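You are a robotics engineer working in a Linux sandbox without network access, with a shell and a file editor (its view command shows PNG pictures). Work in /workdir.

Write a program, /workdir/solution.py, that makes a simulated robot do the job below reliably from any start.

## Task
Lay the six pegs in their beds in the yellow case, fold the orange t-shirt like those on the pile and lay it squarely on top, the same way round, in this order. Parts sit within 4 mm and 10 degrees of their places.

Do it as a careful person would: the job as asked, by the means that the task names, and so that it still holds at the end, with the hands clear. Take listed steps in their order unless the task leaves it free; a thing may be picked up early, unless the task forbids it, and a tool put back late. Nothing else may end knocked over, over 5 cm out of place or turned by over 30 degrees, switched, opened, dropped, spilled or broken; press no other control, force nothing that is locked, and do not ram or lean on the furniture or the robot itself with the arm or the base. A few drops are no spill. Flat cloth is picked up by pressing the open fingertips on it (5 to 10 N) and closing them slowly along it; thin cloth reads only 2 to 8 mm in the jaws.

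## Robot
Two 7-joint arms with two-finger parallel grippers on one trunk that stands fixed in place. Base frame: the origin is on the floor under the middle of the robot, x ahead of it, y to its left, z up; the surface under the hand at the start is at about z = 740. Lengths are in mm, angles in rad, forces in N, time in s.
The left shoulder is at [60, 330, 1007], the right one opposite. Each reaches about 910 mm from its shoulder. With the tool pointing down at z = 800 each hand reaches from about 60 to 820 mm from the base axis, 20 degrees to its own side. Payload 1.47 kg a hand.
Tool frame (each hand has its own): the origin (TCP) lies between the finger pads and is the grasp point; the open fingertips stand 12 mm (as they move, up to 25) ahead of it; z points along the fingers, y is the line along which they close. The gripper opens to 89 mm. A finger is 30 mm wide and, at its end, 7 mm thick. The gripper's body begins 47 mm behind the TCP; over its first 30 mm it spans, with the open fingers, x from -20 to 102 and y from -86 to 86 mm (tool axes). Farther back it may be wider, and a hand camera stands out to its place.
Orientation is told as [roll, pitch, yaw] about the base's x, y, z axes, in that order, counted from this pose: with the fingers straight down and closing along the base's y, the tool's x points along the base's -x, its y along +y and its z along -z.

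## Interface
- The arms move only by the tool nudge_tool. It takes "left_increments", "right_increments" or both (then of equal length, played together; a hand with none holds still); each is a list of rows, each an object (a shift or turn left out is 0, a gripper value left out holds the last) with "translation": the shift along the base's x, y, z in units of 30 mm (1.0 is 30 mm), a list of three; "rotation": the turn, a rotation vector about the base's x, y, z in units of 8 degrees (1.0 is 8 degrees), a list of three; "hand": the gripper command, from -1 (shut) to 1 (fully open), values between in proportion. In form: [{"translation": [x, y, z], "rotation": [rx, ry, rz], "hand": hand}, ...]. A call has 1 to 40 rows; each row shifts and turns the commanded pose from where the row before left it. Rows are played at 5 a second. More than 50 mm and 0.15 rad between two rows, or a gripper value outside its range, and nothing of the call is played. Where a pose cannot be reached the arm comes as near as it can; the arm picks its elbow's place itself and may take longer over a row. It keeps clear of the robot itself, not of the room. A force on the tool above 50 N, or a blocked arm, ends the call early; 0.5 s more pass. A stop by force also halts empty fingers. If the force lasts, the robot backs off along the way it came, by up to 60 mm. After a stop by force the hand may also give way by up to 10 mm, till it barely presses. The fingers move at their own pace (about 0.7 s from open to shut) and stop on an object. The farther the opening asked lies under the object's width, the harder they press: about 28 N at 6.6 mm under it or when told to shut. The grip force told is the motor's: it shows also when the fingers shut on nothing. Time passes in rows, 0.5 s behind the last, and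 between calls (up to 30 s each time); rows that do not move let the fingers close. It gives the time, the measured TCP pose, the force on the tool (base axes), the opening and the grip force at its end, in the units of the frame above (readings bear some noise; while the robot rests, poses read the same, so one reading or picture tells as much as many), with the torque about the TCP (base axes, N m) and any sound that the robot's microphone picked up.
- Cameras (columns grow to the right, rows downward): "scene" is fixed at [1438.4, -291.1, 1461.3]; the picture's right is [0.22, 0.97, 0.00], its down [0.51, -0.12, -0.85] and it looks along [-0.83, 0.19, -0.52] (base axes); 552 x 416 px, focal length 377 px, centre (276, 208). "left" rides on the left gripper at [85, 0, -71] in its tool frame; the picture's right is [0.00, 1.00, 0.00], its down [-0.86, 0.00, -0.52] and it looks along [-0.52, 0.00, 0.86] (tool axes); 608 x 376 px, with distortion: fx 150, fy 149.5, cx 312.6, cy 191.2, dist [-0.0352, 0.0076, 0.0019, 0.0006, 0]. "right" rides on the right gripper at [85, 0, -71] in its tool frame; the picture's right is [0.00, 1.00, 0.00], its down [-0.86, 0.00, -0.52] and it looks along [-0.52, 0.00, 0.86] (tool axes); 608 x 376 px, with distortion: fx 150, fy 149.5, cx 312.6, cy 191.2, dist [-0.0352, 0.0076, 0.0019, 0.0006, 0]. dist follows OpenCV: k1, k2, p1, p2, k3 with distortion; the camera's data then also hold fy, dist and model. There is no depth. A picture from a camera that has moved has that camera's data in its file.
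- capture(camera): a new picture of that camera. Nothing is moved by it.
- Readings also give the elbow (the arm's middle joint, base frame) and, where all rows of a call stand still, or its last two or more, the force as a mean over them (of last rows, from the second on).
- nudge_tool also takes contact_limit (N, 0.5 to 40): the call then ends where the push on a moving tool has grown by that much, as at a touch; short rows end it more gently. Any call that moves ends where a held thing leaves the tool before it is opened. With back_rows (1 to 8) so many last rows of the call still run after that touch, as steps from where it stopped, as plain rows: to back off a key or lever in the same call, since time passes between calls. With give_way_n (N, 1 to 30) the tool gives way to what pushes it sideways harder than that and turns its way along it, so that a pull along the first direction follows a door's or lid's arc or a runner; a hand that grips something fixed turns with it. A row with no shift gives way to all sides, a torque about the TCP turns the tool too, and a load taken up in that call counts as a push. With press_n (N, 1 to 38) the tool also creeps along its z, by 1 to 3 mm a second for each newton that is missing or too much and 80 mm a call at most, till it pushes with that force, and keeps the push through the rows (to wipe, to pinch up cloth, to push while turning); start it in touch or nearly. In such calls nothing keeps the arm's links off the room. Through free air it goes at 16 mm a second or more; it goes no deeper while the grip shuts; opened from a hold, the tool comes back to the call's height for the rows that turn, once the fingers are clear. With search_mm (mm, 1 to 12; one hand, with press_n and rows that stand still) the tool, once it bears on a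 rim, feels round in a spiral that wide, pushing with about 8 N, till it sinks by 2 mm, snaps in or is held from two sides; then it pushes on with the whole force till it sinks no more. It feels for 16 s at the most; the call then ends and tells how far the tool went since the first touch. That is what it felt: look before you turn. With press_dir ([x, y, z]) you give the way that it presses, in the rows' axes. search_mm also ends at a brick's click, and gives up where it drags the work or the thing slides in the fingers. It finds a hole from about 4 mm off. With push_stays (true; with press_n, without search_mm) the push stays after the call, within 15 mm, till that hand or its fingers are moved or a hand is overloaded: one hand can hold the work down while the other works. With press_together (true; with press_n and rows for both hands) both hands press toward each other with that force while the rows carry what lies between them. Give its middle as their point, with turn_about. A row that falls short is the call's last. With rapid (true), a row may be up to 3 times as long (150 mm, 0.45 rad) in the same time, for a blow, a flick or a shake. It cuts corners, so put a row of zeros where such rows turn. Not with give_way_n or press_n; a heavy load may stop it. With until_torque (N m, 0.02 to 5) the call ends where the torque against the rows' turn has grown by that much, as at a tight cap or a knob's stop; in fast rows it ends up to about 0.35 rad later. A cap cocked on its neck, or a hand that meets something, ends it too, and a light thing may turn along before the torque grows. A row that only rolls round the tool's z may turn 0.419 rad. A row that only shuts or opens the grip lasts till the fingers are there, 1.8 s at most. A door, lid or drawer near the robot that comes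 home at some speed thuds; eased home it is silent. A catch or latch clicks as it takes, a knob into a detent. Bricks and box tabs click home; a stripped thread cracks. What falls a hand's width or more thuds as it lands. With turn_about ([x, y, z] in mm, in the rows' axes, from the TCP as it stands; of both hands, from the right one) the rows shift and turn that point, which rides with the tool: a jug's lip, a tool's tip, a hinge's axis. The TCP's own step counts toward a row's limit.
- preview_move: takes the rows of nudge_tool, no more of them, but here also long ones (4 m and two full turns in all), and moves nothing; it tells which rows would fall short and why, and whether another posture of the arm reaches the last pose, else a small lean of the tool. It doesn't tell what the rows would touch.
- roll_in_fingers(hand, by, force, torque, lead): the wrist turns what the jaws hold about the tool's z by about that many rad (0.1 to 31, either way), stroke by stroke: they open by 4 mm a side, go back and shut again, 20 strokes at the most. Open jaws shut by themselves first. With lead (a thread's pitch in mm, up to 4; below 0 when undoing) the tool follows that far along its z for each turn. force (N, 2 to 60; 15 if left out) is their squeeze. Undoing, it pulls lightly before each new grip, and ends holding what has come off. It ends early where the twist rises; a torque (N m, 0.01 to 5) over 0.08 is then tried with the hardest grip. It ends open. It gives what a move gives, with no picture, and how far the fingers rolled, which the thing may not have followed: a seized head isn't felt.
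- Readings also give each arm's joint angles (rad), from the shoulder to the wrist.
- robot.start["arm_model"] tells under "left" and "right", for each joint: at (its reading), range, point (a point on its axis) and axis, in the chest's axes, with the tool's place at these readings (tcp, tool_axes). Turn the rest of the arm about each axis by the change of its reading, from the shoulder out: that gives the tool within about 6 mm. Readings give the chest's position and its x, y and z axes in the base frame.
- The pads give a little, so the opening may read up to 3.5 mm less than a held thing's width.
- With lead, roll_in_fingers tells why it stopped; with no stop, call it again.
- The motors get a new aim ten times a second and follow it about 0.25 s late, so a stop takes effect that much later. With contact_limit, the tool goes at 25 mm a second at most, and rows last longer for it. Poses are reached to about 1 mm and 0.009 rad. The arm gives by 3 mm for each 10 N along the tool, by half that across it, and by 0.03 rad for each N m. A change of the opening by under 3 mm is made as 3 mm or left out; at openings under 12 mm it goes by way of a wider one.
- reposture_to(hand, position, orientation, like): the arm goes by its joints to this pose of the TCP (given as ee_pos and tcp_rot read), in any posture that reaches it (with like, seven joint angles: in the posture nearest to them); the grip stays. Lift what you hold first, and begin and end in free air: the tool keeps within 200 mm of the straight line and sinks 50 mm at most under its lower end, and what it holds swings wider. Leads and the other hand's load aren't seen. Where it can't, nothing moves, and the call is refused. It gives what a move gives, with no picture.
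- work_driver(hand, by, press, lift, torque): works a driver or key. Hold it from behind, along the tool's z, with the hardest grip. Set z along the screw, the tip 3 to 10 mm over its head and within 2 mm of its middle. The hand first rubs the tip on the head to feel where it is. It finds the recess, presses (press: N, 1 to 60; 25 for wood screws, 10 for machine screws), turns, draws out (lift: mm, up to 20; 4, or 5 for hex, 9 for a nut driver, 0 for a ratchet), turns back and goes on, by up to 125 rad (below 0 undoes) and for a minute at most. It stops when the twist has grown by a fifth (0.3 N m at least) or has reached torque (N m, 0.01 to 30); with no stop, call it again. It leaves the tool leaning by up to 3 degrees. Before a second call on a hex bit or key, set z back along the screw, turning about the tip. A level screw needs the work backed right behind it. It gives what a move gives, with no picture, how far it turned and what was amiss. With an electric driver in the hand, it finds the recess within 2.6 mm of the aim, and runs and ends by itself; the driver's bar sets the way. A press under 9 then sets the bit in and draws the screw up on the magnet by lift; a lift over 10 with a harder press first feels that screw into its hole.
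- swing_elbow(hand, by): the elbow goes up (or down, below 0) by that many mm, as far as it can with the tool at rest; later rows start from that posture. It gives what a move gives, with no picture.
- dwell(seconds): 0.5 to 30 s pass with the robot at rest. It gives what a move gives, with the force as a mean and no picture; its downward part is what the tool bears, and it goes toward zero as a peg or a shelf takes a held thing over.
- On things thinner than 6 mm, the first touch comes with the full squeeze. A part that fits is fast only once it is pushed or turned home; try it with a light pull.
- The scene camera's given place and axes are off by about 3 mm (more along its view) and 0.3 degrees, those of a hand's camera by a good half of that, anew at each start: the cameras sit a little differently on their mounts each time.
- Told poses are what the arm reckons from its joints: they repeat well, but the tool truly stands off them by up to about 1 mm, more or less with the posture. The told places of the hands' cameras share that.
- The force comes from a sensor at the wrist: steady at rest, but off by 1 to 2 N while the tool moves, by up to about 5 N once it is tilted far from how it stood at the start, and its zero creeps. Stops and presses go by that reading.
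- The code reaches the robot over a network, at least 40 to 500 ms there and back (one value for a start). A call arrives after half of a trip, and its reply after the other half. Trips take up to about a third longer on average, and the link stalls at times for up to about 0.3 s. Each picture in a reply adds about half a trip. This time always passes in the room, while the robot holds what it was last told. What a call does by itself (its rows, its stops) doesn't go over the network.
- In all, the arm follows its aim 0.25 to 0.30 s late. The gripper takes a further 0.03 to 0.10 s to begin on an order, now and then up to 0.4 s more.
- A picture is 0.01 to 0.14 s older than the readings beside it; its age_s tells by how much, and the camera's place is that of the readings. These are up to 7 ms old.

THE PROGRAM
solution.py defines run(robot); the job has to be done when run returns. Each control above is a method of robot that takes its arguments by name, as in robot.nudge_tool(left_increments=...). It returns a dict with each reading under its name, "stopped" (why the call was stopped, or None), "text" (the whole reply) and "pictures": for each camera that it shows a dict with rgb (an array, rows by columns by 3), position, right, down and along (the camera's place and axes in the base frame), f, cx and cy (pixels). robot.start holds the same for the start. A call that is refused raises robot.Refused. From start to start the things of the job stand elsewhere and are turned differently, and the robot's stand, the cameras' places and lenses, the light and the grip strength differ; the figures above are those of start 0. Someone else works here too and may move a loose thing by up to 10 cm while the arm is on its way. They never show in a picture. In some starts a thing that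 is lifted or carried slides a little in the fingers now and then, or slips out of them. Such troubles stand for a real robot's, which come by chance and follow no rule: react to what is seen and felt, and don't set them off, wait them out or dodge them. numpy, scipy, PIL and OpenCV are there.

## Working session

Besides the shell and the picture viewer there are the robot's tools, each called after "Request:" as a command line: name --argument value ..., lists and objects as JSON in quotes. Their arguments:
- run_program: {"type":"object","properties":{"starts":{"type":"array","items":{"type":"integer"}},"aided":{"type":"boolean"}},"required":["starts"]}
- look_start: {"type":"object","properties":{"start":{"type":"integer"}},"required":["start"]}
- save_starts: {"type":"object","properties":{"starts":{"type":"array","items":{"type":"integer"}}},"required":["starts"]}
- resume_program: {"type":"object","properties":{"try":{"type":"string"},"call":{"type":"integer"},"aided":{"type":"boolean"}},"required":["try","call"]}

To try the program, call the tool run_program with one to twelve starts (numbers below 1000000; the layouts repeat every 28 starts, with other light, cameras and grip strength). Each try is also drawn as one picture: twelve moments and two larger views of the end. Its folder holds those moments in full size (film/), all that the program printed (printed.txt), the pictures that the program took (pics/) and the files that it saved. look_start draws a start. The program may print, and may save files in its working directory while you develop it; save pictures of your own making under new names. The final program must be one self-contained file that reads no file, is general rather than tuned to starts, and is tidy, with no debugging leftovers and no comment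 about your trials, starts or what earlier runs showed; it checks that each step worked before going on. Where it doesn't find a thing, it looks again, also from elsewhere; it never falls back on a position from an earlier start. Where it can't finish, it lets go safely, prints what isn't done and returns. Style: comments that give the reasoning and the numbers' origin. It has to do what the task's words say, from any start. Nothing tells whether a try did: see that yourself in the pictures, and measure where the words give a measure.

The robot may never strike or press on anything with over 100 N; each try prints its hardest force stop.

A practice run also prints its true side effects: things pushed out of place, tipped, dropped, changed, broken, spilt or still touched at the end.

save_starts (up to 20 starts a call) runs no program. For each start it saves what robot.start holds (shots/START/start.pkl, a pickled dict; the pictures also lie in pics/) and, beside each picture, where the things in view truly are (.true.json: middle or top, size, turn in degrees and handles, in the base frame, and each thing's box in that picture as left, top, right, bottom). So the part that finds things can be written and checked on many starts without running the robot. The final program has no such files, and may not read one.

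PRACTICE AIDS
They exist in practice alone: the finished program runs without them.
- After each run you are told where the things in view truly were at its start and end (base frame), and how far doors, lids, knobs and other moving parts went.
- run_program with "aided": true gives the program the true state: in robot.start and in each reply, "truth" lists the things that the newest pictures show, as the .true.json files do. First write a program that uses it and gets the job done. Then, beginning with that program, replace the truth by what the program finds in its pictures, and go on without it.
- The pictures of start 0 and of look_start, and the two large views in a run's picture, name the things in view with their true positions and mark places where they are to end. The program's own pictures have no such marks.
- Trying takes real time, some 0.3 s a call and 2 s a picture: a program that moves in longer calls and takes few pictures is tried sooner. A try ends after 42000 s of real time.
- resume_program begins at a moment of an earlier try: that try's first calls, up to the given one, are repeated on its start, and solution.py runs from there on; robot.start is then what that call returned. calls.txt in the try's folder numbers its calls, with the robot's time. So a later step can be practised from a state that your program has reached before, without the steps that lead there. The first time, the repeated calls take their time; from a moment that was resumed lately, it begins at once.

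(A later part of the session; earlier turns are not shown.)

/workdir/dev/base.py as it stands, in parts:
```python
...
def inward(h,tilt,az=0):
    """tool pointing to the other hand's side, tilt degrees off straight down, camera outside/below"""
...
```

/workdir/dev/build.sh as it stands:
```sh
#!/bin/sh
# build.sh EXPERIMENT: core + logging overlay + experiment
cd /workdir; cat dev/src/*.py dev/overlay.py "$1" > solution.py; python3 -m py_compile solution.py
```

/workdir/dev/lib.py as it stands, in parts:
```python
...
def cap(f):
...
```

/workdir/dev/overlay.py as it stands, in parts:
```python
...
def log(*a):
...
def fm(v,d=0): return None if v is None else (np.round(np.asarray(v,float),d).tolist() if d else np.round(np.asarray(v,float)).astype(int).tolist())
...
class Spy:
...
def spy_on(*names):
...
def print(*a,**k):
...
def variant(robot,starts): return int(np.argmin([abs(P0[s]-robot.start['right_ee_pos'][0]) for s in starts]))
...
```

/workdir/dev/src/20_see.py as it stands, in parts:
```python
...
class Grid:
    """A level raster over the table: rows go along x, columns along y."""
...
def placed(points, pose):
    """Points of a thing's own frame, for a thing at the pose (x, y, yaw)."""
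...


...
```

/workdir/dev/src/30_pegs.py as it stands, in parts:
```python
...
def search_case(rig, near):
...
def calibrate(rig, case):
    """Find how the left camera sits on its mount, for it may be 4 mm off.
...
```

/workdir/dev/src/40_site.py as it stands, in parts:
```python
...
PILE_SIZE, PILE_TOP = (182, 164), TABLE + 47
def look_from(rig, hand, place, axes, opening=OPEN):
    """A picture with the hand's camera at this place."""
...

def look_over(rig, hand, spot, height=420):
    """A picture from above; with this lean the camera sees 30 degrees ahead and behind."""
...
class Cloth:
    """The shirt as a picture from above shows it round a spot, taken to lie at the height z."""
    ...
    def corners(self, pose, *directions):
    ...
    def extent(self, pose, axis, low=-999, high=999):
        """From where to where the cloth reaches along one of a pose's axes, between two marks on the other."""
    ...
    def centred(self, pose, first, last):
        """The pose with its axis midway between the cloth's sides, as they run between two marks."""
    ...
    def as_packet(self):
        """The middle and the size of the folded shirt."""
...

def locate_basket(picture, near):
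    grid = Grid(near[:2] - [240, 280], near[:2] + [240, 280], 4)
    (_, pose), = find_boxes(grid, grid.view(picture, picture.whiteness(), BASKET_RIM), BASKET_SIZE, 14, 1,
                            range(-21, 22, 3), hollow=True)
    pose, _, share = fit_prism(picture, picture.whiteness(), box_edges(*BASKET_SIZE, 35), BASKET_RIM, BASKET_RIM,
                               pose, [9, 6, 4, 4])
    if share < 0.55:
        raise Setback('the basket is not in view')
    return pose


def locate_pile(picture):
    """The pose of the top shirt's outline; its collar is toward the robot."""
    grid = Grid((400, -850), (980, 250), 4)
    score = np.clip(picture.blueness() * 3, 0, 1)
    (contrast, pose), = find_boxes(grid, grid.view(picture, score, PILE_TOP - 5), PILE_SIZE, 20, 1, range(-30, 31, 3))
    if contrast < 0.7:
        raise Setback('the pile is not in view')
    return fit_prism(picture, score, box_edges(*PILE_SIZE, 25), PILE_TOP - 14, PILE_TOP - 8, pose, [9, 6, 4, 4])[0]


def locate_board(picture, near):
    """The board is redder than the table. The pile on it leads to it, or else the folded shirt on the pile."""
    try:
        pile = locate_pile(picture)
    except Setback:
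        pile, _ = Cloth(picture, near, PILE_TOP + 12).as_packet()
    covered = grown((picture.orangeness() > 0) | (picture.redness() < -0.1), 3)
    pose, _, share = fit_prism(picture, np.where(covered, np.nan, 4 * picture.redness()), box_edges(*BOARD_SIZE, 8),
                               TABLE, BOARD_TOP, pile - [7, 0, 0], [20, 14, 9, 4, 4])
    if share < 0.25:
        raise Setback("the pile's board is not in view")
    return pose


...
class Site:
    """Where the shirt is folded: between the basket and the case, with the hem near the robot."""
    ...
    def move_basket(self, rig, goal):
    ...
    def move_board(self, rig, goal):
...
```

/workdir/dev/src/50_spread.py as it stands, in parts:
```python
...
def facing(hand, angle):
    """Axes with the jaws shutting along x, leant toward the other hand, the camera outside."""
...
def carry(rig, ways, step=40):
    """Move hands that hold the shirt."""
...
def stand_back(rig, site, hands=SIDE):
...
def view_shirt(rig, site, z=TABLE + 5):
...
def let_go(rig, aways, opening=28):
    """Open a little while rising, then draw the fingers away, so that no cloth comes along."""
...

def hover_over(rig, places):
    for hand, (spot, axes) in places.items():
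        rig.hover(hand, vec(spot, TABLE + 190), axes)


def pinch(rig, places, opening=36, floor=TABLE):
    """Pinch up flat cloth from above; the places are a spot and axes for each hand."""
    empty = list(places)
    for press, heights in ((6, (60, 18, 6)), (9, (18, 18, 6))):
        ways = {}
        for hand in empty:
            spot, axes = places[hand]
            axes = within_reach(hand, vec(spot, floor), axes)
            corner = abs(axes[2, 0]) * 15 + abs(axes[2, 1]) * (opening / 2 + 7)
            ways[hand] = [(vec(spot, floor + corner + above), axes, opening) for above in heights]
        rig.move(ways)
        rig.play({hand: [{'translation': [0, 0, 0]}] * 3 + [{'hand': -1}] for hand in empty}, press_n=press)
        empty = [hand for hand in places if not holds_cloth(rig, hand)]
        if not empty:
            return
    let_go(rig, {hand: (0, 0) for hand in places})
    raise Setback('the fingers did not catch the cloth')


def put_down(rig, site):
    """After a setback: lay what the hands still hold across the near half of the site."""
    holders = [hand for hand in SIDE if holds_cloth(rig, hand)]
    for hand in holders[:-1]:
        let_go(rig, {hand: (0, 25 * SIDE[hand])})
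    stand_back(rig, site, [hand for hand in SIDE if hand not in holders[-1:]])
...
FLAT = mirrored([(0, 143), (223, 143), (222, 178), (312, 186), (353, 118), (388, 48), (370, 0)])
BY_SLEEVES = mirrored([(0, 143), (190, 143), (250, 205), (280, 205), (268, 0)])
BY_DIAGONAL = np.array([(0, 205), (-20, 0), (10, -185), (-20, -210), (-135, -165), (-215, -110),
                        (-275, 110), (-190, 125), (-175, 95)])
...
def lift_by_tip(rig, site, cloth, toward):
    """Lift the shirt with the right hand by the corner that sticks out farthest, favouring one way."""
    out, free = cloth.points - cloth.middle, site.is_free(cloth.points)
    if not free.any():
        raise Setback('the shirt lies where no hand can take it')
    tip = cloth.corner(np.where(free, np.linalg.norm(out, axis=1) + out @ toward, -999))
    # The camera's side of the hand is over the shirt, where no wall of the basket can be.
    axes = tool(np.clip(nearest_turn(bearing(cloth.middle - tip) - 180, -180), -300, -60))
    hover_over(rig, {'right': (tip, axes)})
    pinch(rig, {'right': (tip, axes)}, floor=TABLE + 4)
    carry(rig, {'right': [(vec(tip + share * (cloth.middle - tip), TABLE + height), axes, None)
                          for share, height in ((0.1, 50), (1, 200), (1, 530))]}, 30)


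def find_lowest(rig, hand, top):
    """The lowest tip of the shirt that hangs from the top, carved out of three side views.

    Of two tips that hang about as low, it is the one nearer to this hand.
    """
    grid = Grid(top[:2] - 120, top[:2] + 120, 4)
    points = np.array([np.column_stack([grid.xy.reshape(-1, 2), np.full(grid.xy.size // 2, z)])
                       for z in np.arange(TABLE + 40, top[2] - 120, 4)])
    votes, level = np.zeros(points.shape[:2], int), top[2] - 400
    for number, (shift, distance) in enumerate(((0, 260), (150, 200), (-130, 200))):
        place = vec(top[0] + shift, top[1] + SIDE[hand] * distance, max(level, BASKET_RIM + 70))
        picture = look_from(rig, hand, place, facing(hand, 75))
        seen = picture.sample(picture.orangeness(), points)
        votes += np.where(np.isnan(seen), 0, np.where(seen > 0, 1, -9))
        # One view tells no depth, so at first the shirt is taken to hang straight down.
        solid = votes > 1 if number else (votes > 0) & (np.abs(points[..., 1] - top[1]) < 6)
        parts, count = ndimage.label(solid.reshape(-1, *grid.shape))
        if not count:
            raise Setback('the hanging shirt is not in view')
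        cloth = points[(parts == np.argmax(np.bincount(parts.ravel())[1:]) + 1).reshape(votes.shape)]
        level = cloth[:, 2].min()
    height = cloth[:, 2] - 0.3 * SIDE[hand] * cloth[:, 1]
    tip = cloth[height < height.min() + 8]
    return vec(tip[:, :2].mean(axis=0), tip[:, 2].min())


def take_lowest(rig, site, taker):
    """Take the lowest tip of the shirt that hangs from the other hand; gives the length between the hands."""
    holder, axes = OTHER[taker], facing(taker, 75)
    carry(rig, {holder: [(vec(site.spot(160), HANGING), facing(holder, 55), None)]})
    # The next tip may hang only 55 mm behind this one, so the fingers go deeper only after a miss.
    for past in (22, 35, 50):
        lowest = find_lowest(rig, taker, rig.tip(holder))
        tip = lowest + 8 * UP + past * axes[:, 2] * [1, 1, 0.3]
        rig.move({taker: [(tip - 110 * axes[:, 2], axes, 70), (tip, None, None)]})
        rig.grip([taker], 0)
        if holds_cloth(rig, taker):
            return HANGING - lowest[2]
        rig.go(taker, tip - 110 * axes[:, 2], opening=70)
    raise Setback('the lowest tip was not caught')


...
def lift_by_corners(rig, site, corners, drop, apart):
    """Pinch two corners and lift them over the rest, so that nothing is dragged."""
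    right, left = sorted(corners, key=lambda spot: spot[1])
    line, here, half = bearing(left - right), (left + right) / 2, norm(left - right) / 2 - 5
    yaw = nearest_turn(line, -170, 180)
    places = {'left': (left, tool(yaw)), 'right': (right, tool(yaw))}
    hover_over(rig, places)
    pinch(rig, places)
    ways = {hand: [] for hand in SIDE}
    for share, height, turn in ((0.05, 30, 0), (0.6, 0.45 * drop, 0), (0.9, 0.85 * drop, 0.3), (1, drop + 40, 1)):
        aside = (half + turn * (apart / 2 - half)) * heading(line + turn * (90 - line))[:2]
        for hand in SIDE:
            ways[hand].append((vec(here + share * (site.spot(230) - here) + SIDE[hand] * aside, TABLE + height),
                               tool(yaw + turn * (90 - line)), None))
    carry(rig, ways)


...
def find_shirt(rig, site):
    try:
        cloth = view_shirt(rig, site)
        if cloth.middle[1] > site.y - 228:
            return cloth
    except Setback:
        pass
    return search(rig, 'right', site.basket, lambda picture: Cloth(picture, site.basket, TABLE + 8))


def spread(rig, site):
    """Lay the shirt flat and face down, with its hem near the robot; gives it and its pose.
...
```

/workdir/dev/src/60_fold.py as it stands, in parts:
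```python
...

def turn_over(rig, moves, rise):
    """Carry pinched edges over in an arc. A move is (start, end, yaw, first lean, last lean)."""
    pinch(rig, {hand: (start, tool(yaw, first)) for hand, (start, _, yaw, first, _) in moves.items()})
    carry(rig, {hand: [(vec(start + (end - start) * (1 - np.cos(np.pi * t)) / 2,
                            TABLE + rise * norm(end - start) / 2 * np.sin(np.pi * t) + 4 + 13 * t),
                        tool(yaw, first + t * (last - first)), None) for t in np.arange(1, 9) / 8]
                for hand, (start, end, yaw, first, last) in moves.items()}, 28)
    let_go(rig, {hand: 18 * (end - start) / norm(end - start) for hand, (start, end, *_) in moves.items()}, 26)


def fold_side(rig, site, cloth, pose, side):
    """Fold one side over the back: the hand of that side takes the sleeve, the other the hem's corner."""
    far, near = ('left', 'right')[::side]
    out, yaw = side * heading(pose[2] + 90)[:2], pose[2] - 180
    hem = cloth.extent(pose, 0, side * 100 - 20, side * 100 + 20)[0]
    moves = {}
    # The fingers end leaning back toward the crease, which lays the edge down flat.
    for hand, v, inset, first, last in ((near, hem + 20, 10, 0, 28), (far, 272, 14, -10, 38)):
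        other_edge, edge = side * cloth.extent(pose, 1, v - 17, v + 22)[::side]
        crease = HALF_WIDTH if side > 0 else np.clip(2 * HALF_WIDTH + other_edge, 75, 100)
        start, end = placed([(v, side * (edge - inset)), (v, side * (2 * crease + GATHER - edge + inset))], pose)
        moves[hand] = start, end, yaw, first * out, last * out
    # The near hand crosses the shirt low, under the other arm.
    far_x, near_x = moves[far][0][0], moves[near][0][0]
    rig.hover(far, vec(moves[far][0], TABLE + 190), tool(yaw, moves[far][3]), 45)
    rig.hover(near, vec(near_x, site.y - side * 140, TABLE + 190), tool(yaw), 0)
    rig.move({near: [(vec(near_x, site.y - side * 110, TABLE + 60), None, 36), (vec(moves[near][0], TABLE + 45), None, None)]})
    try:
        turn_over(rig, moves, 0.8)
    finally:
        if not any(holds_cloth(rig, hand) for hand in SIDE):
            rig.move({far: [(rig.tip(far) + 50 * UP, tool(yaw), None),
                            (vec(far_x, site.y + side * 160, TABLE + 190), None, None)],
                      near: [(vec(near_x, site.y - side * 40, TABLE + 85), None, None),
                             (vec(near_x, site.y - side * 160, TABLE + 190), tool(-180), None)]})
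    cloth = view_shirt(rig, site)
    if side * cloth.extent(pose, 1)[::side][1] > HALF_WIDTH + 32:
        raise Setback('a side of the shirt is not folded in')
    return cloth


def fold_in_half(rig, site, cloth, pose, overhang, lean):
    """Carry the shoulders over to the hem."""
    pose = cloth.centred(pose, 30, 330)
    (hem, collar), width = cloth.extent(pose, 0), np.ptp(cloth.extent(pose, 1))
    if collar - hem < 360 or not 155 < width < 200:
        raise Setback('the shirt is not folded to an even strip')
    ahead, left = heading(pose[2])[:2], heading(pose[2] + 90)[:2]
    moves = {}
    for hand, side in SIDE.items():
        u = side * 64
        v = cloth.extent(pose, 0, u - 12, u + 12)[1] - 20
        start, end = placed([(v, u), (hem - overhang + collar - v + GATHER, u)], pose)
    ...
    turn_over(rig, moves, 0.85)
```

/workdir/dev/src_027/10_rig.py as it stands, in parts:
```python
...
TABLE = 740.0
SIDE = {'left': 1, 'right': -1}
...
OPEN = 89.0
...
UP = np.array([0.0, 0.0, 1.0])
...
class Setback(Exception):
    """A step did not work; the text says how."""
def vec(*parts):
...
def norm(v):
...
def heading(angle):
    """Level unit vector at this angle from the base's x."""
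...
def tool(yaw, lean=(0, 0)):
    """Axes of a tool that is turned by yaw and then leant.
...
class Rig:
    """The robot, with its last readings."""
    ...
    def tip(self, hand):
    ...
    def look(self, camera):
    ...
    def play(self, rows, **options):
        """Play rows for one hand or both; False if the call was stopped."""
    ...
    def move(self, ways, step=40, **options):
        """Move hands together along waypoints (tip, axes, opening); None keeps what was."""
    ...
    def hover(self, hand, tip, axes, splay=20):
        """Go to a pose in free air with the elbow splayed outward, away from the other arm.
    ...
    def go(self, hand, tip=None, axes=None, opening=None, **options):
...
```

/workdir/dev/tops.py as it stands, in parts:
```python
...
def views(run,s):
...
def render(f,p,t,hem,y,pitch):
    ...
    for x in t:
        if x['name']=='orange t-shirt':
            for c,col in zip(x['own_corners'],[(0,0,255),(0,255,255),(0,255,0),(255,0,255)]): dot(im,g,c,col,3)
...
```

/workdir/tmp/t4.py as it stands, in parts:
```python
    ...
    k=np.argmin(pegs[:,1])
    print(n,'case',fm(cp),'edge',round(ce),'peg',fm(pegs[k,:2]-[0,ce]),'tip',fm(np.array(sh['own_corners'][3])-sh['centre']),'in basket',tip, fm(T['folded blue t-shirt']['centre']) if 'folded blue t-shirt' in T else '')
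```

```bash
cd /workdir; python3 - <<'EOF'
s=open('dev/src/50_spread.py').read()
s=s.replace('''def hover_over(rig, places):
    for hand, (spot, axes) in places.items():
        rig.hover(hand, vec(spot, TABLE + 190), axes)


def pinch(rig, places, opening=36, floor=TABLE):
    """Pinch up flat cloth from above; the places are a spot and axes for each hand."""
''','''def hover_over(rig, places):
    for hand, (spot, axes) in places.items():
        rig.hover(hand, vec(spot, TABLE + 190), axes)


def pinch(rig, places, opening=36, floor=TABLE):
    """Pinch up flat cloth; the places are a spot and axes for each hand. Tells whether all caught it."""
''')
s=s.replace('''        if not empty:
            return
    let_go(rig, {hand: (0, 0) for hand in places})
    raise Setback('the fingers did not catch the cloth')
''','''        if not empty:
            return True
    let_go(rig, {hand: (0, 0) for hand in places})
    return False


def take_hold(rig, places, opening=36, floor=TABLE):
    hover_over(rig, places)
    if not pinch(rig, places, opening, floor):
        raise Setback('the fingers did not catch the cloth')
''')
s=s.replace('''    hover_over(rig, {'right': (tip, axes)})
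    pinch(rig, {'right': (tip, axes)}, floor=TABLE + 4)
''','''    take_hold(rig, {'right': (tip, axes)}, floor=TABLE + 4)
''')
s=s.replace('''    places = {'left': (left, tool(yaw)), 'right': (right, tool(yaw))}
    hover_over(rig, places)
    pinch(rig, places)
''','''    take_hold(rig, {'left': (left, tool(yaw)), 'right': (right, tool(yaw))})
''')
open('dev/src/50_spread.py','w').write(s)
s=open('dev/src/60_fold.py').read()
a=s.index('    pinch(rig, {hand: (start'); b=s.index('def fold_side')
s=s[:a]+'''    if pinch(rig, {hand: (start, tool(yaw, first)) for hand, (start, _, yaw, first, _) in moves.items()}):
        rig.move({hand: [(vec(start + (end - start) * (1 - np.cos(np.pi * t)) / 2,
                              TABLE + rise * norm(end - start) / 2 * np.sin(np.pi * t) + 4 + 13 * t),
                          tool(yaw, first + t * (last - first)), None) for t in np.arange(1, 9) / 8]
                  for hand, (start, end, yaw, first, last) in moves.items()}, 28)
        let_go(rig, {hand: 18 * (end - start) / norm(end - start) for hand, (start, end, *_) in moves.items()}, 26)


'''+s[b:]
a=s.index('    try:\n        turn_over'); b=s.index('    cloth = view_shirt(rig, site)\n    if side')
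s=s[:a]+'''    turn_over(rig, moves, 0.8)
    rig.move({far: [(rig.tip(far) + 50 * UP, tool(yaw), None), (vec(far_x, site.y + side * 160, TABLE + 190), None, None)],
              near: [(vec(near_x, site.y - side * 40, TABLE + 85), None, None),
                     (vec(near_x, site.y - side * 160, TABLE + 190), tool(-180), None)]})
'''+s[b:]
open('dev/src/60_fold.py','w').write(s)
EOF
cat > dev/x_s3.py <<'EOF'
DRY=False
SPREAD_TRIES=6
STARTS=[0,1,4,8,12,17,19,24,2,10,26,6]
spy_on('find_lowest','take_lowest','locate_basket','locate_pile','locate_board')
def T(rig,what):
    if not DRY: log('   *',what); rig.look('scene')
_match=Cloth.match
def match(self,o):
    r=_match(self,o)
    if r[1]>0.7: log('    match',len(o),fm(o[0]),fm(r[0]),round(float(r[1]),3),self.shows_print)
    return r
Cloth.match=match
def pinch_in(rig,places,inward,opening):
    ways={}
    for hand,(spot,axes) in places.items():
        corner=abs(axes[2,0])*15+abs(axes[2,1])*(opening/2+7)
        ways[hand]=[(vec(spot,TABLE+corner+above),axes,opening) for above in (60,18,6)]
    rig.move(ways)
    rows={h:[{'translation':[0,0,0]}]*3+[{'translation':(vec(inward[h],0)*(a-b)/2/30).tolist(),'hand':2*b/OPEN-1} for a,b in ((opening,30),(30,20),(20,12))]+[{'hand':-1}] for h in places}
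    rig.play(rows,press_n=6)
    if not all(holds_cloth(rig,h) for h in places): raise Setback('no catch')
def lay_on_pile(rig,site,cloth,pile,kind):
    pose,(L,W)=cloth.as_packet()
    log('   package',fm(pose,1),fm([L,W]),kind)
    ahead=heading(pose[2])[:2]; left=heading(pose[2]+90)[:2]
    A=heading(pile[2])[:2]; Lf=heading(pile[2]+90)[:2]
    P=lambda v,u,z:vec(placed([(v,u)],pose)[0],z)
    Q=lambda v,u,z:vec(placed([(v,u)],pile)[0]-[3,0],PILE_TOP+z)
    if kind[:2]=='E2':
        take_hold(rig,{h:(P(cloth.extent(pose,0,s*60-15,s*60+15)[1]-14,s*60,0)[:2],tool(pose[2]-180+90*s,-s*13*left)) for h,s in SIDE.items()},40)
        u=61; end=L/2-12; ax={h:tool(pile[2]-180+90*s,-s*13*Lf) for h,s in SIDE.items()}; ax2=ax; v0=L/2-14
    elif kind[:2]=='E3':
        places={h:(P(L/2-28,cloth.extent(pose,1,L/2-45,L/2-13)[(s+1)//2]-s*14,0)[:2],tool(pose[2]-180,-s*20*left)) for h,s in SIDE.items()}
        hover_over(rig,places); pinch_in(rig,places,{h:-s*left for h,s in SIDE.items()},42)
        u=norm(rig.tip('left')-rig.tip('right'))/2+2; end=L/2-26; v0=L/2-28
        ax={h:tool(pile[2]-180,-s*30*Lf) for h,s in SIDE.items()}; ax2={h:tool(pile[2]-180,-s*50*Lf) for h,s in SIDE.items()}
    if kind[:2] in ('E2','E3'):
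        T(rig,'pinched')
        if kind[2]=='h':
            carry(rig,{h:[(P(v0,s*u,TABLE+25),None,None),(P(v0-20,s*u,TABLE+120),None,None),(Q(-L/2-35,s*u,L+15),ax[h],None)] for h,s in SIDE.items()},28); T(rig,'up')
            way=[(-L/2+35,L-55),(0.1*L,80),(end-25,40),(end,20)]
        else:
            carry(rig,{h:[(P(v0,s*u,TABLE+25),None,None),(P(v0+25,s*u,TABLE+95),None,None),(Q(-L/2-10,s*u,60),ax[h],None)] for h,s in SIDE.items()},22); T(rig,'up')
            way=[(-L/2+35,60),(0.1*L,55),(end-25,38),(end,20)]
        carry(rig,{h:[(Q(v,s*u,z),(ax if i<2 else ax2)[h],None) for i,(v,z) in enumerate(way)] for h,s in SIDE.items()},20); T(rig,'down')
        if kind[:2]=='E2':
            rig.move({h:[(rig.tip(h)+vec(A*a,up),rig.axes(h),34) for a,up in ((0,1),(0,2),(0,3),(15,5),(30,6),(45,8),(55,40))] for h in SIDE})
        else:
            rig.move({h:[(rig.tip(h)+vec(s*Lf*a,up),rig.axes(h),30) for a,up in ((0,1),(0,2),(0,3),(15,5),(30,7),(45,12),(55,45))] for h,s in SIDE.items()})
        return
    # E1: by the shoulders, let go with a strong lean
    e={h:cloth.extent(pose,0,s*60-12,s*60+12)[0] for h,s in SIDE.items()}
    take_hold(rig,{h:(P(e[h]+34,s*60,0)[:2],tool(pose[2]-180+90*s,-s*13*left+10*ahead)) for h,s in SIDE.items()},54); T(rig,'pinched')
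    v0=np.mean(list(e.values()))+34; D=L/2-v0-22
    carry(rig,{h:[(P(v0+x,s*61,TABLE+z),None,None) for x,z in ((3,20),(25,80),(80,140),(D+10,D+45),(D+10,D+100))] for h,s in SIDE.items()},28); T(rig,'up')
    far=L/2
    carry(rig,{h:[(Q(far-x,s*61,z),tool(pile[2]-180+90*s,-s*13*Lf+a*A),None) for x,z,a in ((-5,D+50,25),(-5,D+10,25),(0.3*D,0.75*D,30),(0.7*D,0.45*D,40),(D-10,35,52),(D+6,20,55))] for h,s in SIDE.items()},22); T(rig,'down')
    rig.move({h:[(rig.tip(h)+vec(-A*a,up),rig.axes(h),30) for a,up in ((0,1),(0,2),(0,3),(15,4),(35,6),(55,12),(65,45))] for h in SIDE})
def report(rig,site,pile,what):
    stand_back(rig,site)
    p=look_over(rig,'left',pile[:2]-[20,0],360); stand_back(rig,site)
    if not DRY:
        pose,size=Cloth(p,pile,PILE_TOP+14).as_packet()
        log('   RESULT',what,fm(pose-pile,1),fm(size),THINGS.get('orange t-shirt'),THINGS.get('folded blue t-shirt'))
    rig.hover('right',vec(pile[0]-20,pile[1]-190,TABLE+220),facing('right',50))
    look_from(rig,'right',vec(pile[0]-20,pile[1]-250,TABLE+105),facing('right',75))
    stand_back(rig,site)
KINDS=['E2h','E3h','E2l','E3l','E1','E2h','E3h','E2l','E3l','E1','E2h','E3h']
def body(robot):
    v=variant(robot,STARTS); log('variant',v)
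    rig=Rig(Spy(robot))
    rig.move({'left':[(vec(500,270,1050),tool(-270),None)],'right':[(vec(480,-330,1080),tool(-180),None)]})
    case=search_case(rig,vec(520,220,0)); calibrate(rig,case)
    rig.go('left',vec(450,280,1050),tool(-180))
    site=Site(rig,case); log('site',site.hem,site.y)
    site.move_basket(rig,site.basket_aside)
    if not DRY:
        cloth,pose=spread(rig,site)
        for side in (1,-1): cloth=fold_side(rig,site,cloth,pose,side)
        fold_in_half(rig,site,cloth,pose,[35,35,25][v%3] if KINDS[v]!='E1' else 15,[12,32][v//6])
        cloth=view_shirt(rig,site,TABLE+14); log('   half',[fm(x,1) for x in cloth.as_packet()])
    site.move_basket(rig,site.basket_aside)
    site.move_board(rig,vec(site.board[0],min(site.y+60,-60),0))
    stand_back(rig,site)
    pile=locate_pile(look_over(rig,'left',site.board[:2]-[60,0],330))
    if DRY:
        cloth=Cloth.__new__(Cloth); g=Grid(site.spot(-30,-86),site.spot(160,86),2); cloth.points=g.xy.reshape(-1,2); cloth.middle=cloth.points.mean(0); stand_back(rig,site)
    else: cloth=view_shirt(rig,site,TABLE+14)
    lay_on_pile(rig,site,cloth,pile,KINDS[v])
    report(rig,site,pile,'laid')
    site.move_board(rig,site.board_home)
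    site.move_basket(rig,site.basket_home)
    stand_back(rig,site)
if DRY:
    def holds_cloth(rig,hand): return True
def run(robot):
    try: body(robot)
    except Exception:
        import traceback; log(traceback.format_exc())
EOF
cat > tmp/t6.py <<'EOF'
import sys; sys.argv=['x']
exec(open('dev/tops.py').read().split("if __name__")[0])
class S: pass
for s in (1,8,17,24,6,10,26):
    for f,p,t,hem,y in views('027',s):
        c=Cloth(p,vec(hem+200,y),745)
        outline, pose, share = max(((o, *c.match(o)) for o in (FLAT, BY_SLEEVES, BY_DIAGONAL, BY_DIAGONAL * [1, -1])), key=lambda fit: fit[2])
        square = share > 0.78 and (outline is FLAT or outline is BY_SLEEVES)
        side = 1 if outline is BY_DIAGONAL else -1
        h = c.corners(pose, (-1, 1), (-1, -1))
        sl = c.corners(pose, *(((0.3, 1), (0.3, -1)) if square else ((0.2, -side), (-1, 0.7 * side))))
        C=np.array([x for x in t if x['name']=='orange t-shirt'][0]['own_corners'])[:,:2]
        d=lambda P,Q:[round(min(norm(a-b) for b in Q)) for a in P]
        if share>0.73: print(s,f[-7:-4],len(outline),round(share,2),c.shows_print,'hem',round(norm(h[0]-h[1])),d(h,C[:2]),'sl',round(norm(sl[0]-sl[1])),d(sl,C[2:]), fm(c.centred(pose,20,200),1) if outline is FLAT else '')
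        elif np.ptp(c.points[:,0])<200 and np.ptp(c.points[:,1])<220: print(s,f[-7:-4],[fm(x,1) for x in Cloth(p,vec(hem+200,y),754).as_packet()],c.shows_print)
for s in (8,24,10,26):
    for f in sorted(glob.glob(f'runs/027_start{s}/cap_*.pkl'))[-8:]:
        p,t,w=cap(f)
        b=[x for x in t if x['name']=='folded blue t-shirt']
        if 'dist' in p.data and b and p.position[2]<1060:
            try: print(s,f[-7:-4],fm(locate_board(p,vec(b[0]['centre'][:2])),1),b[0]['centre'],b[0]['yaw'])
            except Setback as e: print(s,f[-7:-4],e)
EOF
python3 tmp/t6.py
```

```text
1 064 9 0.84 True hem 184 [138, 117] sl 398 [10, 19] 
1 079 9 0.8 True hem 272 [20, 287] sl 354 [134, 222] 
8 117 10 0.91 False hem 254 [24, 17] sl 405 [13, 9] 
8 132 14 0.93 False hem 264 [23, 21] sl 325 [45, 26] [371.8, -110.2, -1.2]
8 170 [[468.2, -119.6, -1.2], [177.5, 161.9]] False
8 183 [[468.8, -119.8, -1.3], [177.6, 162.1]] False
17 059 9 0.88 True hem 177 [127, 88] sl 378 [12, 11] 
24 062 9 0.76 False hem 188 [123, 72] sl 377 [10, 16] 
24 077 10 0.91 True hem 254 [20, 24] sl 391 [17, 14] 
24 104 9 0.84 False hem 185 [118, 119] sl 366 [25, 16] 
24 119 10 0.83 False hem 247 [21, 14] sl 391 [12, 18] 
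24 134 14 0.92 False hem 258 [21, 12] sl 316 [44, 41] [308.5, -211.9, -1.6]
24 149 14 0.87 False hem 255 [21, 19] sl 340 [28, 35] [340.3, -214.6, -1.4]
24 164 14 0.92 False hem 256 [21, 20] sl 329 [30, 33] [312.6, -210.2, -2.3]
24 202 [[401.0, -212.8, -3.2], [188.5, 168.8]] False
24 215 [[401.8, -212.9, -2.8], [186.8, 170.2]] False
6 126 9 0.73 False hem 266 [258, 37] sl 301 [8, 262] 
6 153 9 0.8 False hem 269 [74, 194] sl 380 [27, 19] 
10 048 9 0.9 True hem 267 [145, 173] sl 414 [7, 17] 
10 063 10 0.89 False hem 258 [21, 20] sl 400 [15, 7] 
10 078 14 0.94 False hem 260 [21, 22] sl 338 [32, 38] [320.1, -51.8, -2.6]
10 091 14 0.73 False hem 183 [51, 22] sl 388 [98, 249] [310.8, -67.1, -3.2]
10 116 [[410.2, -64.8, -3.6], [172.3, 157.2]] True
10 129 [[409.6, -64.5, -3.6], [173.9, 158.5]] True
26 049 9 0.9 True hem 256 [156, 172] sl 392 [7, 16] 
26 064 10 0.83 False hem 248 [20, 18] sl 380 [11, 7] 
26 079 14 0.93 False hem 258 [18, 20] sl 331 [40, 17] [270.5, -20.1, -2.0]
26 117 [[365.0, -23.1, -0.8], [178.9, 169.2]] True
26 130 [[364.9, -23.4, -1.3], [177.9, 168.5]] True
8 201 [742.8, -57.0, -0.2] [747.0, -61.0, 776.0] 90.0
8 203 [743.5, -56.4, -0.2] [747.0, -61.0, 776.0] 90.0
8 209 [767.5, -268.8, -3.4] [758.0, -273.0, 776.0] 87.0
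8 211 [754.2, -267.4, -3.2] [758.0, -273.0, 776.0] 87.0
24 233 [680.1, -151.9, -0.2] [688.0, -155.0, 776.0] 91.0
24 235 [682.9, -151.6, -0.2] [688.0, -155.0, 776.0] 91.0
24 237 [721.6, -152.1, 0.0] [688.0, -155.0, 776.0] 91.0
24 239 [683.3, -152.1, 0.1] [688.0, -155.0, 776.0] 91.0
24 241 [681.4, -151.2, -0.4] [688.0, -155.0, 776.0] 91.0
10 147 [692.9, -56.3, -0.1] [699.0, -59.0, 776.0] 91.0
10 149 [693.7, -55.1, 0.2] [699.0, -59.0, 776.0] 91.0
10 151 [693.0, -56.8, -0.1] [699.0, -59.0, 776.0] 91.0
10 153 [694.0, -57.2, -0.4] [699.0, -59.0, 776.0] 91.0
10 155 [687.5, -54.3, 0.1] [699.0, -59.0, 776.0] 91.0
26 148 [647.7, -54.9, -0.2] [653.0, -59.0, 776.0] 91.0
26 150 [649.5, -55.4, -0.3] [653.0, -59.0, 776.0] 91.0
26 152 [647.8, -54.9, -0.2] [653.0, -59.0, 776.0] 91.0
26 154 [648.2, -54.6, -0.1] [653.0, -59.0, 776.0] 91.0
26 156 [647.8, -54.9, -0.1] [653.0, -59.0, 776.0] 91.0
```

```bash
cd /workdir; sed -i 's/^HALF_WIDTH = 87 .*/HALF_WIDTH = 91     # the strip ends 10 mm narrower when doubled; the pile is 164 wide on top and 180 below/' dev/src/60_fold.py; sed -i 's/np.clip(2 \* HALF_WIDTH + other_edge, 75, 100)/np.clip(2 * HALF_WIDTH + other_edge, 78, 104)/; s/not 155 < width < 200/not 160 < width < 205/' dev/src/60_fold.py; sed 's/^DRY=False/DRY=True/' dev/x_s3.py > tmp/x.py; sh dev/build.sh tmp/x.py
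```

```text
(no output)
```

Request:
run_program --starts '[1,8,12,17]' --aided true

```text
start 1: the program ran to its end; ended at 177 s after 80 calls; force stops 0; side effects: none; picture: runs/028_start1/film.png
truly, at the start (base frame, mm): yellow peg case middle [515.0, 281.0, 747.0], turned -174.0 degrees; blue storm peg middle [682.0, 315.0, 752.0], turned 86.0 degrees; blue storm peg middle [699.0, 408.0, 752.0], turned 73.0 degrees; blue storm peg middle [725.0, 307.0, 752.0], turned -96.0 degrees; blue storm peg middle [742.0, 400.0, 752.0], turned -106.0 degrees; blue storm peg middle [768.0, 299.0, 752.0], turned 84.0 degrees; blue storm peg middle [785.0, 392.0, 752.0], turned 75.0 degrees; orange t-shirt middle [431.0, -350.0, 778.0], its own corners (two of the hem, then the upper outer ends) [[528.0, -318.0, 747.0], [436.0, -314.0, 745.0], [363.0, -277.0, 748.0], [466.0, -445.0, 745.0]], the middle of its top edge [337.0, -390.0, 755.0], 23% lying open; laundry soap bar middle [530.0, 840.0, 875.0], turned -160.0 degrees
truly, at the end (base frame, mm): yellow peg case middle [515.0, 281.0, 747.0], turned -174.0 degrees; blue storm peg middle [682.0, 315.0, 752.0], turned 86.0 degrees; blue storm peg middle [699.0, 408.0, 752.0], turned 73.0 degrees; blue storm peg middle [725.0, 307.0, 752.0], turned -96.0 degrees; blue storm peg middle [742.0, 400.0, 752.0], turned -106.0 degrees; blue storm peg middle [768.0, 299.0, 752.0], turned 84.0 degrees; blue storm peg middle [785.0, 392.0, 752.0], turned 75.0 degrees; orange t-shirt middle [432.0, -344.0, 777.0], its own corners (two of the hem, then the upper outer ends) [[529.0, -311.0, 747.0], [437.0, -308.0, 745.0], [364.0, -271.0, 748.0], [466.0, -439.0, 745.0]], the middle of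 its top edge [338.0, -384.0, 755.0], 23% lying open; small white clothes basket middle [430.0, -355.0, 785.0], turned 90.0 degrees; folded blue t-shirt middle [700.0, -381.0, 776.0], turned 94.0 degrees; folded green t-shirt middle [695.0, -379.0, 756.0], turned 93.0 degrees; t-shirt pile board middle [695.0, -379.0, 743.0], turned 93.0 degrees; peg tray middle [733.0, 354.0, 746.0], turned 80.0 degrees
truly, parts that move: blue mailer left front ear turns from 90 (shut) to 0 (open) degrees: -0 at the start, -0 to -0 on the way, -0 at the end; blue mailer front wall turns from 90 (shut) to 0 (open) degrees: 0 at the start, 0 to 0 on the way, 0 at the end; blue mailer right front ear turns from 90 (shut) to 0 (open) degrees: -0 at the start, -0 to -0 on the way, -0 at the end

start 8: the program ran to its end; ended at 202 s after 80 calls; force stops 0; side effects: none; picture: runs/028_start8/film.png
truly, at the start (base frame, mm): yellow peg case middle [588.0, 186.0, 747.0], turned 94.0 degrees; blue storm peg middle [720.0, 229.0, 752.0], turned 89.0 degrees; blue storm peg middle [732.0, 323.0, 752.0], turned 76.0 degrees; blue storm peg middle [764.0, 223.0, 752.0], turned -93.0 degrees; blue storm peg middle [776.0, 317.0, 752.0], turned -103.0 degrees; blue storm peg middle [808.0, 218.0, 752.0], turned 87.0 degrees; blue storm peg middle [820.0, 311.0, 752.0], turned 78.0 degrees; orange t-shirt middle [471.0, -420.0, 778.0], its own corners (two of the hem, then the upper outer ends) [[568.0, -391.0, 747.0], [476.0, -385.0, 745.0], [404.0, -346.0, 748.0], [502.0, -516.0, 745.0]], the middle of its top edge [375.0, -458.0, 755.0], 23% lying open; laundry soap bar middle [580.0, 740.0, 875.0], turned -160.0 degrees; small white clothes basket middle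 [469.0, -431.0, 785.0], turned 88.0 degrees
truly, at the end (base frame, mm): yellow peg case middle [588.0, 186.0, 747.0], turned 94.0 degrees; blue storm peg middle [720.0, 229.0, 752.0], turned 89.0 degrees; blue storm peg middle [732.0, 323.0, 752.0], turned 76.0 degrees; blue storm peg middle [764.0, 223.0, 752.0], turned -93.0 degrees; blue storm peg middle [776.0, 317.0, 752.0], turned -103.0 degrees; blue storm peg middle [808.0, 218.0, 752.0], turned 87.0 degrees; blue storm peg middle [820.0, 311.0, 752.0], turned 78.0 degrees; orange t-shirt middle [472.0, -415.0, 777.0], its own corners (two of the hem, then the upper outer ends) [[569.0, -383.0, 747.0], [477.0, -380.0, 745.0], [404.0, -342.0, 748.0], [505.0, -511.0, 745.0]], the middle of its top edge [377.0, -455.0, 755.0], 23% lying open; small white clothes basket middle [471.0, -426.0, 785.0], turned 90.0 degrees; folded blue t-shirt middle [746.0, -493.0, 776.0], turned 89.0 degrees; folded green t-shirt middle [742.0, -489.0, 756.0], turned 88.0 degrees; t-shirt pile board middle [741.0, -491.0, 743.0], turned 88.0 degrees; peg tray middle [770.0, 270.0, 746.0], turned 83.0 degrees

start 12: the program ran to its end; ended at 187 s after 80 calls; force stops 0; side effects: none; picture: runs/028_start12/film.png
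truly, at the start (base frame, mm): yellow peg case middle [489.0, 119.0, 747.0], turned 140.0 degrees; blue storm peg middle [695.0, 100.0, 752.0], turned 99.0 degrees; blue storm peg middle [691.0, 194.0, 752.0], turned 86.0 degrees; blue storm peg middle [739.0, 102.0, 752.0], turned -83.0 degrees; blue storm peg middle [735.0, 196.0, 752.0], turned -93.0 degrees; blue storm peg middle [783.0, 104.0, 752.0], turned 97.0 degrees; blue storm peg middle [779.0, 198.0, 752.0], turned 88.0 degrees; orange t-shirt middle [420.0, -550.0, 778.0], its own corners (two of the hem, then the upper outer ends) [[518.0, -523.0, 747.0], [426.0, -515.0, 745.0], [355.0, -475.0, 748.0], [449.0, -647.0, 745.0]], the middle of its top edge [324.0, -586.0, 755.0], 23% lying open; laundry soap bar middle [530.0, 640.0, 875.0], turned -160.0 degrees; kitchen scale middle [760.0, 720.0, 869.0], turned 0.0 degrees; kitchen scale tare button middle [815.0, 634.0, 879.0], slid to -0.0 (shut 0.0, open 2.0); small white clothes basket middle [418.0, -561.0, 785.0], turned 87.0 degrees
truly, at the end (base frame, mm): yellow peg case middle [489.0, 119.0, 747.0], turned 140.0 degrees; blue storm peg middle [695.0, 100.0, 752.0], turned 99.0 degrees; blue storm peg middle [691.0, 194.0, 752.0], turned 86.0 degrees; blue storm peg middle [739.0, 102.0, 752.0], turned -83.0 degrees; blue storm peg middle [735.0, 196.0, 752.0], turned -93.0 degrees; blue storm peg middle [783.0, 104.0, 752.0], turned 97.0 degrees; blue storm peg middle [779.0, 198.0, 752.0], turned 88.0 degrees; orange t-shirt middle [424.0, -546.0, 777.0], its own corners (two of the hem, then the upper outer ends) [[521.0, -514.0, 747.0], [429.0, -511.0, 745.0], [355.0, -474.0, 748.0], [459.0, -641.0, 745.0]], the middle of its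 top edge [330.0, -587.0, 755.0], 23% lying open; small white clothes basket middle [422.0, -557.0, 785.0], turned 90.0 degrees; folded blue t-shirt middle [698.0, -576.0, 776.0], turned 88.0 degrees; folded green t-shirt middle [694.0, -572.0, 756.0], turned 86.0 degrees; t-shirt pile board middle [693.0, -573.0, 743.0], turned 87.0 degrees; peg tray middle [737.0, 149.0, 746.0], turned 93.0 degrees
truly, parts that move: kitchen scale tare button slides from 0 (shut) to 2 (open) mm: -0 at the start, -0 to -0 on the way, -0 at the end; blue mailer left front ear turns from 90 (shut) to 0 (open) degrees: -0 at the start, -0 to -0 on the way, -0 at the end; blue mailer front wall turns from 90 (shut) to 0 (open) degrees: 0 at the start, 0 to 0 on the way, 0 at the end; blue mailer right front ear turns from 90 (shut) to 0 (open) degrees: -0 at the start, -0 to -0 on the way, -0 at the end

start 17: the program ran to its end; ended at 162 s after 66 calls; force stops 0; side effects: none; picture: runs/028_start17/film.png
truly, at the start (base frame, mm): yellow peg case middle [531.0, 293.0, 747.0], turned -19.0 degrees; blue storm peg middle [722.0, 209.0, 752.0], turned 97.0 degrees; blue storm peg middle [721.0, 303.0, 752.0], turned 84.0 degrees; blue storm peg middle [766.0, 209.0, 752.0], turned -85.0 degrees; blue storm peg middle [765.0, 303.0, 752.0], turned -95.0 degrees; blue storm peg middle [810.0, 209.0, 752.0], turned 95.0 degrees; blue storm peg middle [809.0, 304.0, 752.0], turned 86.0 degrees; orange t-shirt middle [481.0, -450.0, 778.0], its own corners (two of the hem, then the upper outer ends) [[578.0, -418.0, 747.0], [486.0, -414.0, 745.0], [413.0, -377.0, 748.0], [516.0, -545.0, 745.0]], the middle of its top edge [387.0, -490.0, 755.0],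 23% lying open; peg tray middle [765.0, 256.0, 746.0], turned 91.0 degrees; small white clothes basket middle [480.0, -460.0, 785.0], turned 90.0 degrees
truly, at the end (base frame, mm): yellow peg case middle [531.0, 293.0, 747.0], turned -19.0 degrees; blue storm peg middle [722.0, 209.0, 752.0], turned 97.0 degrees; blue storm peg middle [721.0, 303.0, 752.0], turned 84.0 degrees; blue storm peg middle [766.0, 209.0, 752.0], turned -85.0 degrees; blue storm peg middle [765.0, 303.0, 752.0], turned -95.0 degrees; blue storm peg middle [810.0, 209.0, 752.0], turned 95.0 degrees; blue storm peg middle [809.0, 304.0, 752.0], turned 86.0 degrees; orange t-shirt middle [481.0, -450.0, 778.0], its own corners (two of the hem, then the upper outer ends) [[578.0, -418.0, 747.0], [486.0, -414.0, 745.0], [413.0, -377.0, 748.0], [516.0, -545.0, 745.0]], the middle of its top edge [387.0, -490.0, 755.0], 23% lying open; small white clothes basket middle [480.0, -460.0, 785.0], turned 90.0 degrees; folded blue t-shirt middle [754.0, -448.0, 776.0], turned 88.0 degrees; folded green t-shirt middle [750.0, -443.0, 756.0], turned 87.0 degrees; t-shirt pile board middle [749.0, -445.0, 743.0], turned 88.0 degrees; peg tray middle [765.0, 256.0, 746.0], turned 91.0 degrees
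```

```bash
cd /workdir; for s in 1 8 12 17; do echo == $s; grep -nE "SHORT|REFUSED|!!|Trace|Error|Setback|locate_b" runs/028_start$s/log.txt | cut -c1-230; done; grep -A28 "package" runs/028_start8/log.txt | cut -c1-200
```

```text
== 1
16:    locate_board [698.9, -374.4, 3.5]
19:    locate_basket [433.5, -358.4, -0.2]
23:    locate_basket [433.4, -358.5, -0.3]
31:    locate_basket [433.6, -387.9, -0.4]
34:    locate_basket [433.4, -387.9, -0.4]
38:    locate_board [699.3, -374.6, 3.5]
42:    SHORT right [677, -182, 734] [0, 0, -6]
47:    locate_board [697.9, -54.2, -1.0]
76:    locate_board [698.0, -54.3, -0.9]
80:    SHORT right [696, -383, 752] [4, 0, -7]
82:    SHORT right [701, -383, 930] [-5, 0, -8]
86:    locate_board [693.3, -273.1, 4.0]
90:    SHORT right [670, -254, 734] [0, 1, -6]
95:    locate_board [696.9, -377.3, 3.2]
98:    locate_basket [433.3, -388.1, -0.4]
106:    locate_basket [433.6, -352.7, -0.5]
== 8
16:    locate_board [739.9, -488.6, -1.5]
19:    locate_basket [467.0, -429.2, -1.7]
23:    locate_basket [467.0, -429.9, -1.6]
31:    locate_basket [469.3, -504.9, -0.0]
34:    locate_basket [469.6, -504.9, 0.0]
38:    locate_board [739.6, -488.6, -1.5]
42:    SHORT right [718, -182, 734] [0, -2, -6]
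47:    locate_board [741.9, -56.1, -0.3]
76:    locate_board [741.8, -56.2, -0.4]
80:    SHORT right [741, -383, 752] [4, 8, -7]
82:    SHORT right [745, -375, 930] [-4, -7, -9]
86:    locate_board [724.0, -267.3, 10.6]
90:    SHORT right [721, -366, 734] [0, 3, -6]
95:    locate_board [738.2, -488.6, -1.5]
98:    locate_basket [469.8, -505.0, -0.0]
106:    locate_basket [469.0, -424.7, -0.0]
== 12
16:    locate_board [692.1, -568.2, -3.5]
19:    locate_basket [414.6, -561.6, -2.6]
23:    locate_basket [414.9, -561.9, -2.7]
31:    locate_basket [417.5, -585.3, -0.6]
34:    locate_basket [417.4, -585.8, -0.6]
38:    locate_board [691.6, -567.9, -3.5]
42:    SHORT right [670, -255, 734] [0, 0, -7]
47:    locate_board [705.3, -130.7, -0.4]
76:    locate_board [705.9, -130.6, -0.2]
80:    SHORT right [705, -383, 752] [3, 3, -7]
82:    SHORT right [708, -380, 930] [-3, -3, -8]
86:    locate_board [704.7, -265.9, -3.9]
90:    SHORT right [678, -445, 734] [0, 0, -6]
95:    locate_board [689.3, -573.5, -3.3]
98:    locate_basket [417.4, -585.6, -0.6]
106:    locate_basket [419.7, -558.6, 0.2]
== 17
16:    locate_board [750.2, -440.6, -2.7]
19:    locate_basket [480.5, -459.9, -0.1]
23:    locate_basket [481.2, -460.0, -0.1]
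26:    locate_basket [481.2, -460.2, 0.0]
30:    locate_board [750.3, -440.7, -2.7]
34:    SHORT right [728, -182, 734] [0, -2, -6]
39:    locate_board [761.4, -57.2, -0.2]
68:    locate_board [751.2, -56.9, -0.2]
72:    SHORT right [751, -383, 752] [3, 5, -7]
74:    SHORT right [754, -378, 930] [-3, -5, -9]
78:    locate_board [777.0, -264.3, -11.2]
81:    SHORT right [782, -124, 734] [1, 0, 7]
83:    SHORT right [734, -318, 734] [0, 1, -6]
88:    locate_board [749.1, -444.1, -2.4]
91:    locate_basket [481.3, -459.8, -0.0]
   package [440.9, -114.6, -0.0] [188, 170] E3l
#39 hover t=96.2 r=5 L=[507, -35, 954] w88.9 g0 [0, 0, 0] e[167, 277, 1279] j[19, 14, 16, 107, 16, 50, 25] 
#40 hover t=98.5 r=7 R=[507, -195, 954] w88.9 g0 [1, 0, 1] e[102, -323, 1302] j[3, -2, 5, 123, 24, 58, -4] 
#41 pinch_in t=101.6 r=6 L=[507, -35, 779] w42.3 g0 [0, 0, 0] R=[507, -193, 779] w42.0 g0 [0, 0, 0] 
#42 pinch_in t=104.0 r=6 L=[507, -54, 767] w0.0 g21 [0, 0, 0] R=[507, -174, 770] w0.0 g22 [1, 0, 1] 
#43 carry t=107.1 r=7 L=[642, 4, 869] w0.0 g21 [1, 0, 0] R=[646, -128, 869] w0.0 g23 [0, 0, 1] 
#44 carry t=111.6 r=18 L=[807, 18, 816] w0.0 g20 [0, 0, 0] R=[811, -132, 820] w0.0 g23 [2, 0, 3] 
#45 lay_on_pile t=113.8 r=8 L=[806, 71, 861] w30.1 g0 [0, 0, -1] R=[812, -187, 863] w30.1 g0 [1, 0, 2] 
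#46 rise t=115.9 r=5 L=[807, 73, 942] w30.1 g0 [0, 0, 0] R=[812, -187, 944] w30.1 g0 [1, 1, 3] 
#47 hover t=118.2 r=5 L=[507, 187, 1045] w30.1 g0 [0, 0, 0] e[99, 317, 1302] j[13, -2, 4, 107, 0, 75, 18] 
#48 hover t=121.3 r=6 R=[508, -413, 1045] w30.1 g0 [0, 0, 0] e[88, -334, 1303] j[-14, -5, 3, 109, 0, 75, -11] 
#49 look_from t=124.0 r=6 L=[662, -59, 1012] w88.9 g0 [1, 0, -1] 
#50 cap left look_from [[569, -464, 747], [477, -461, 745], [404, -424, 748], [507, -591, 745]] [378, -536, 755] 0.23
#51 hover t=127.3 r=7 L=[508, 186, 1045] w88.9 g0 [0, 0, 0] e[101, 317, 1302] j[16, -2, 1, 106, 0, 76, 18] 
#52 hover t=131.0 r=8 R=[731, -269, 976] w30.1 g0 [2, 1, 2] e[305, -432, 1141] j[-30, 56, 42, 56, 17, 80, 84] 
#53 look_from t=132.8 r=4 R=[730, -219, 909] w88.9 g0 [3, 1, 3] 
#54 cap right look_from [[569, -464, 747], [477, -461, 745], [404, -424, 748], [507, -591, 745]] [378, -536, 755] 0.23
#55 rise t=134.5 r=3 R=[730, -219, 937] w88.9 g0 [2, 0, 3] 
#56 hover t=138.0 r=9 R=[508, -413, 1045] w88.9 g0 [0, 0, 0] e[88, -334, 1303] j[-14, -5, 3, 109, 0, 75, -11] 
#57 look_from t=141.7 r=9 R=[643, -58, 954] w88.9 g0 [-1, 0, -1] 
#58 cap right look_from [[569, -464, 747], [477, -461, 745], [404, -424, 748], [507, -591, 745]] [378, -536, 755] 0.23
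    locate_pile [748.7, -56.3, 1.9]
    locate_board [741.8, -56.2, -0.4]
#59 hover t=145.7 r=10 R=[738, -165, 970] w88.9 g0 [0, 0, 0] e[295, -269, 1179] j[15, 45, -3, 54, 2, 75, 103] 
#60 drag t=148.1 r=9 R=[741, -164, 777] w0.0 g23 [0, 0, 0] 
#61 drag t=154.4 r=35 R=[745, -376, 770] w0.0 g23 [0, 5, 10] 
    SHORT right [741, -383, 752] [4, 8, -7]
#62 rise t=156.4 r=6 R=[739, -383, 946] w0.0 g23 [0, -1, 0] 
    SHORT right [745, -375, 930] [-4, -7, -9]
```

```bash
cd /workdir; python3 - <<'EOF'
s=open('dev/x_s3.py').read()
s=s.replace("def pinch_in","""_carry=carry
def carry(rig,ways,step=40):
    if list(ways)==['right'] and len(ways['right'])==3:
        _carry(rig,{'right':ways['right'][:2]},step); T(rig,'lifting'); _carry(rig,{'right':ways['right'][2:]},step); T(rig,'lifted')
    else: _carry(rig,ways,step)
_hold=hold_apart
def hold_apart(rig,*a): _hold(rig,*a); T(rig,'apart')
def pinch_in""",1)
open('dev/x_s3.py','w').write(s)
EOF
sh dev/build.sh dev/x_s3.py
```

```text
(no output)
```

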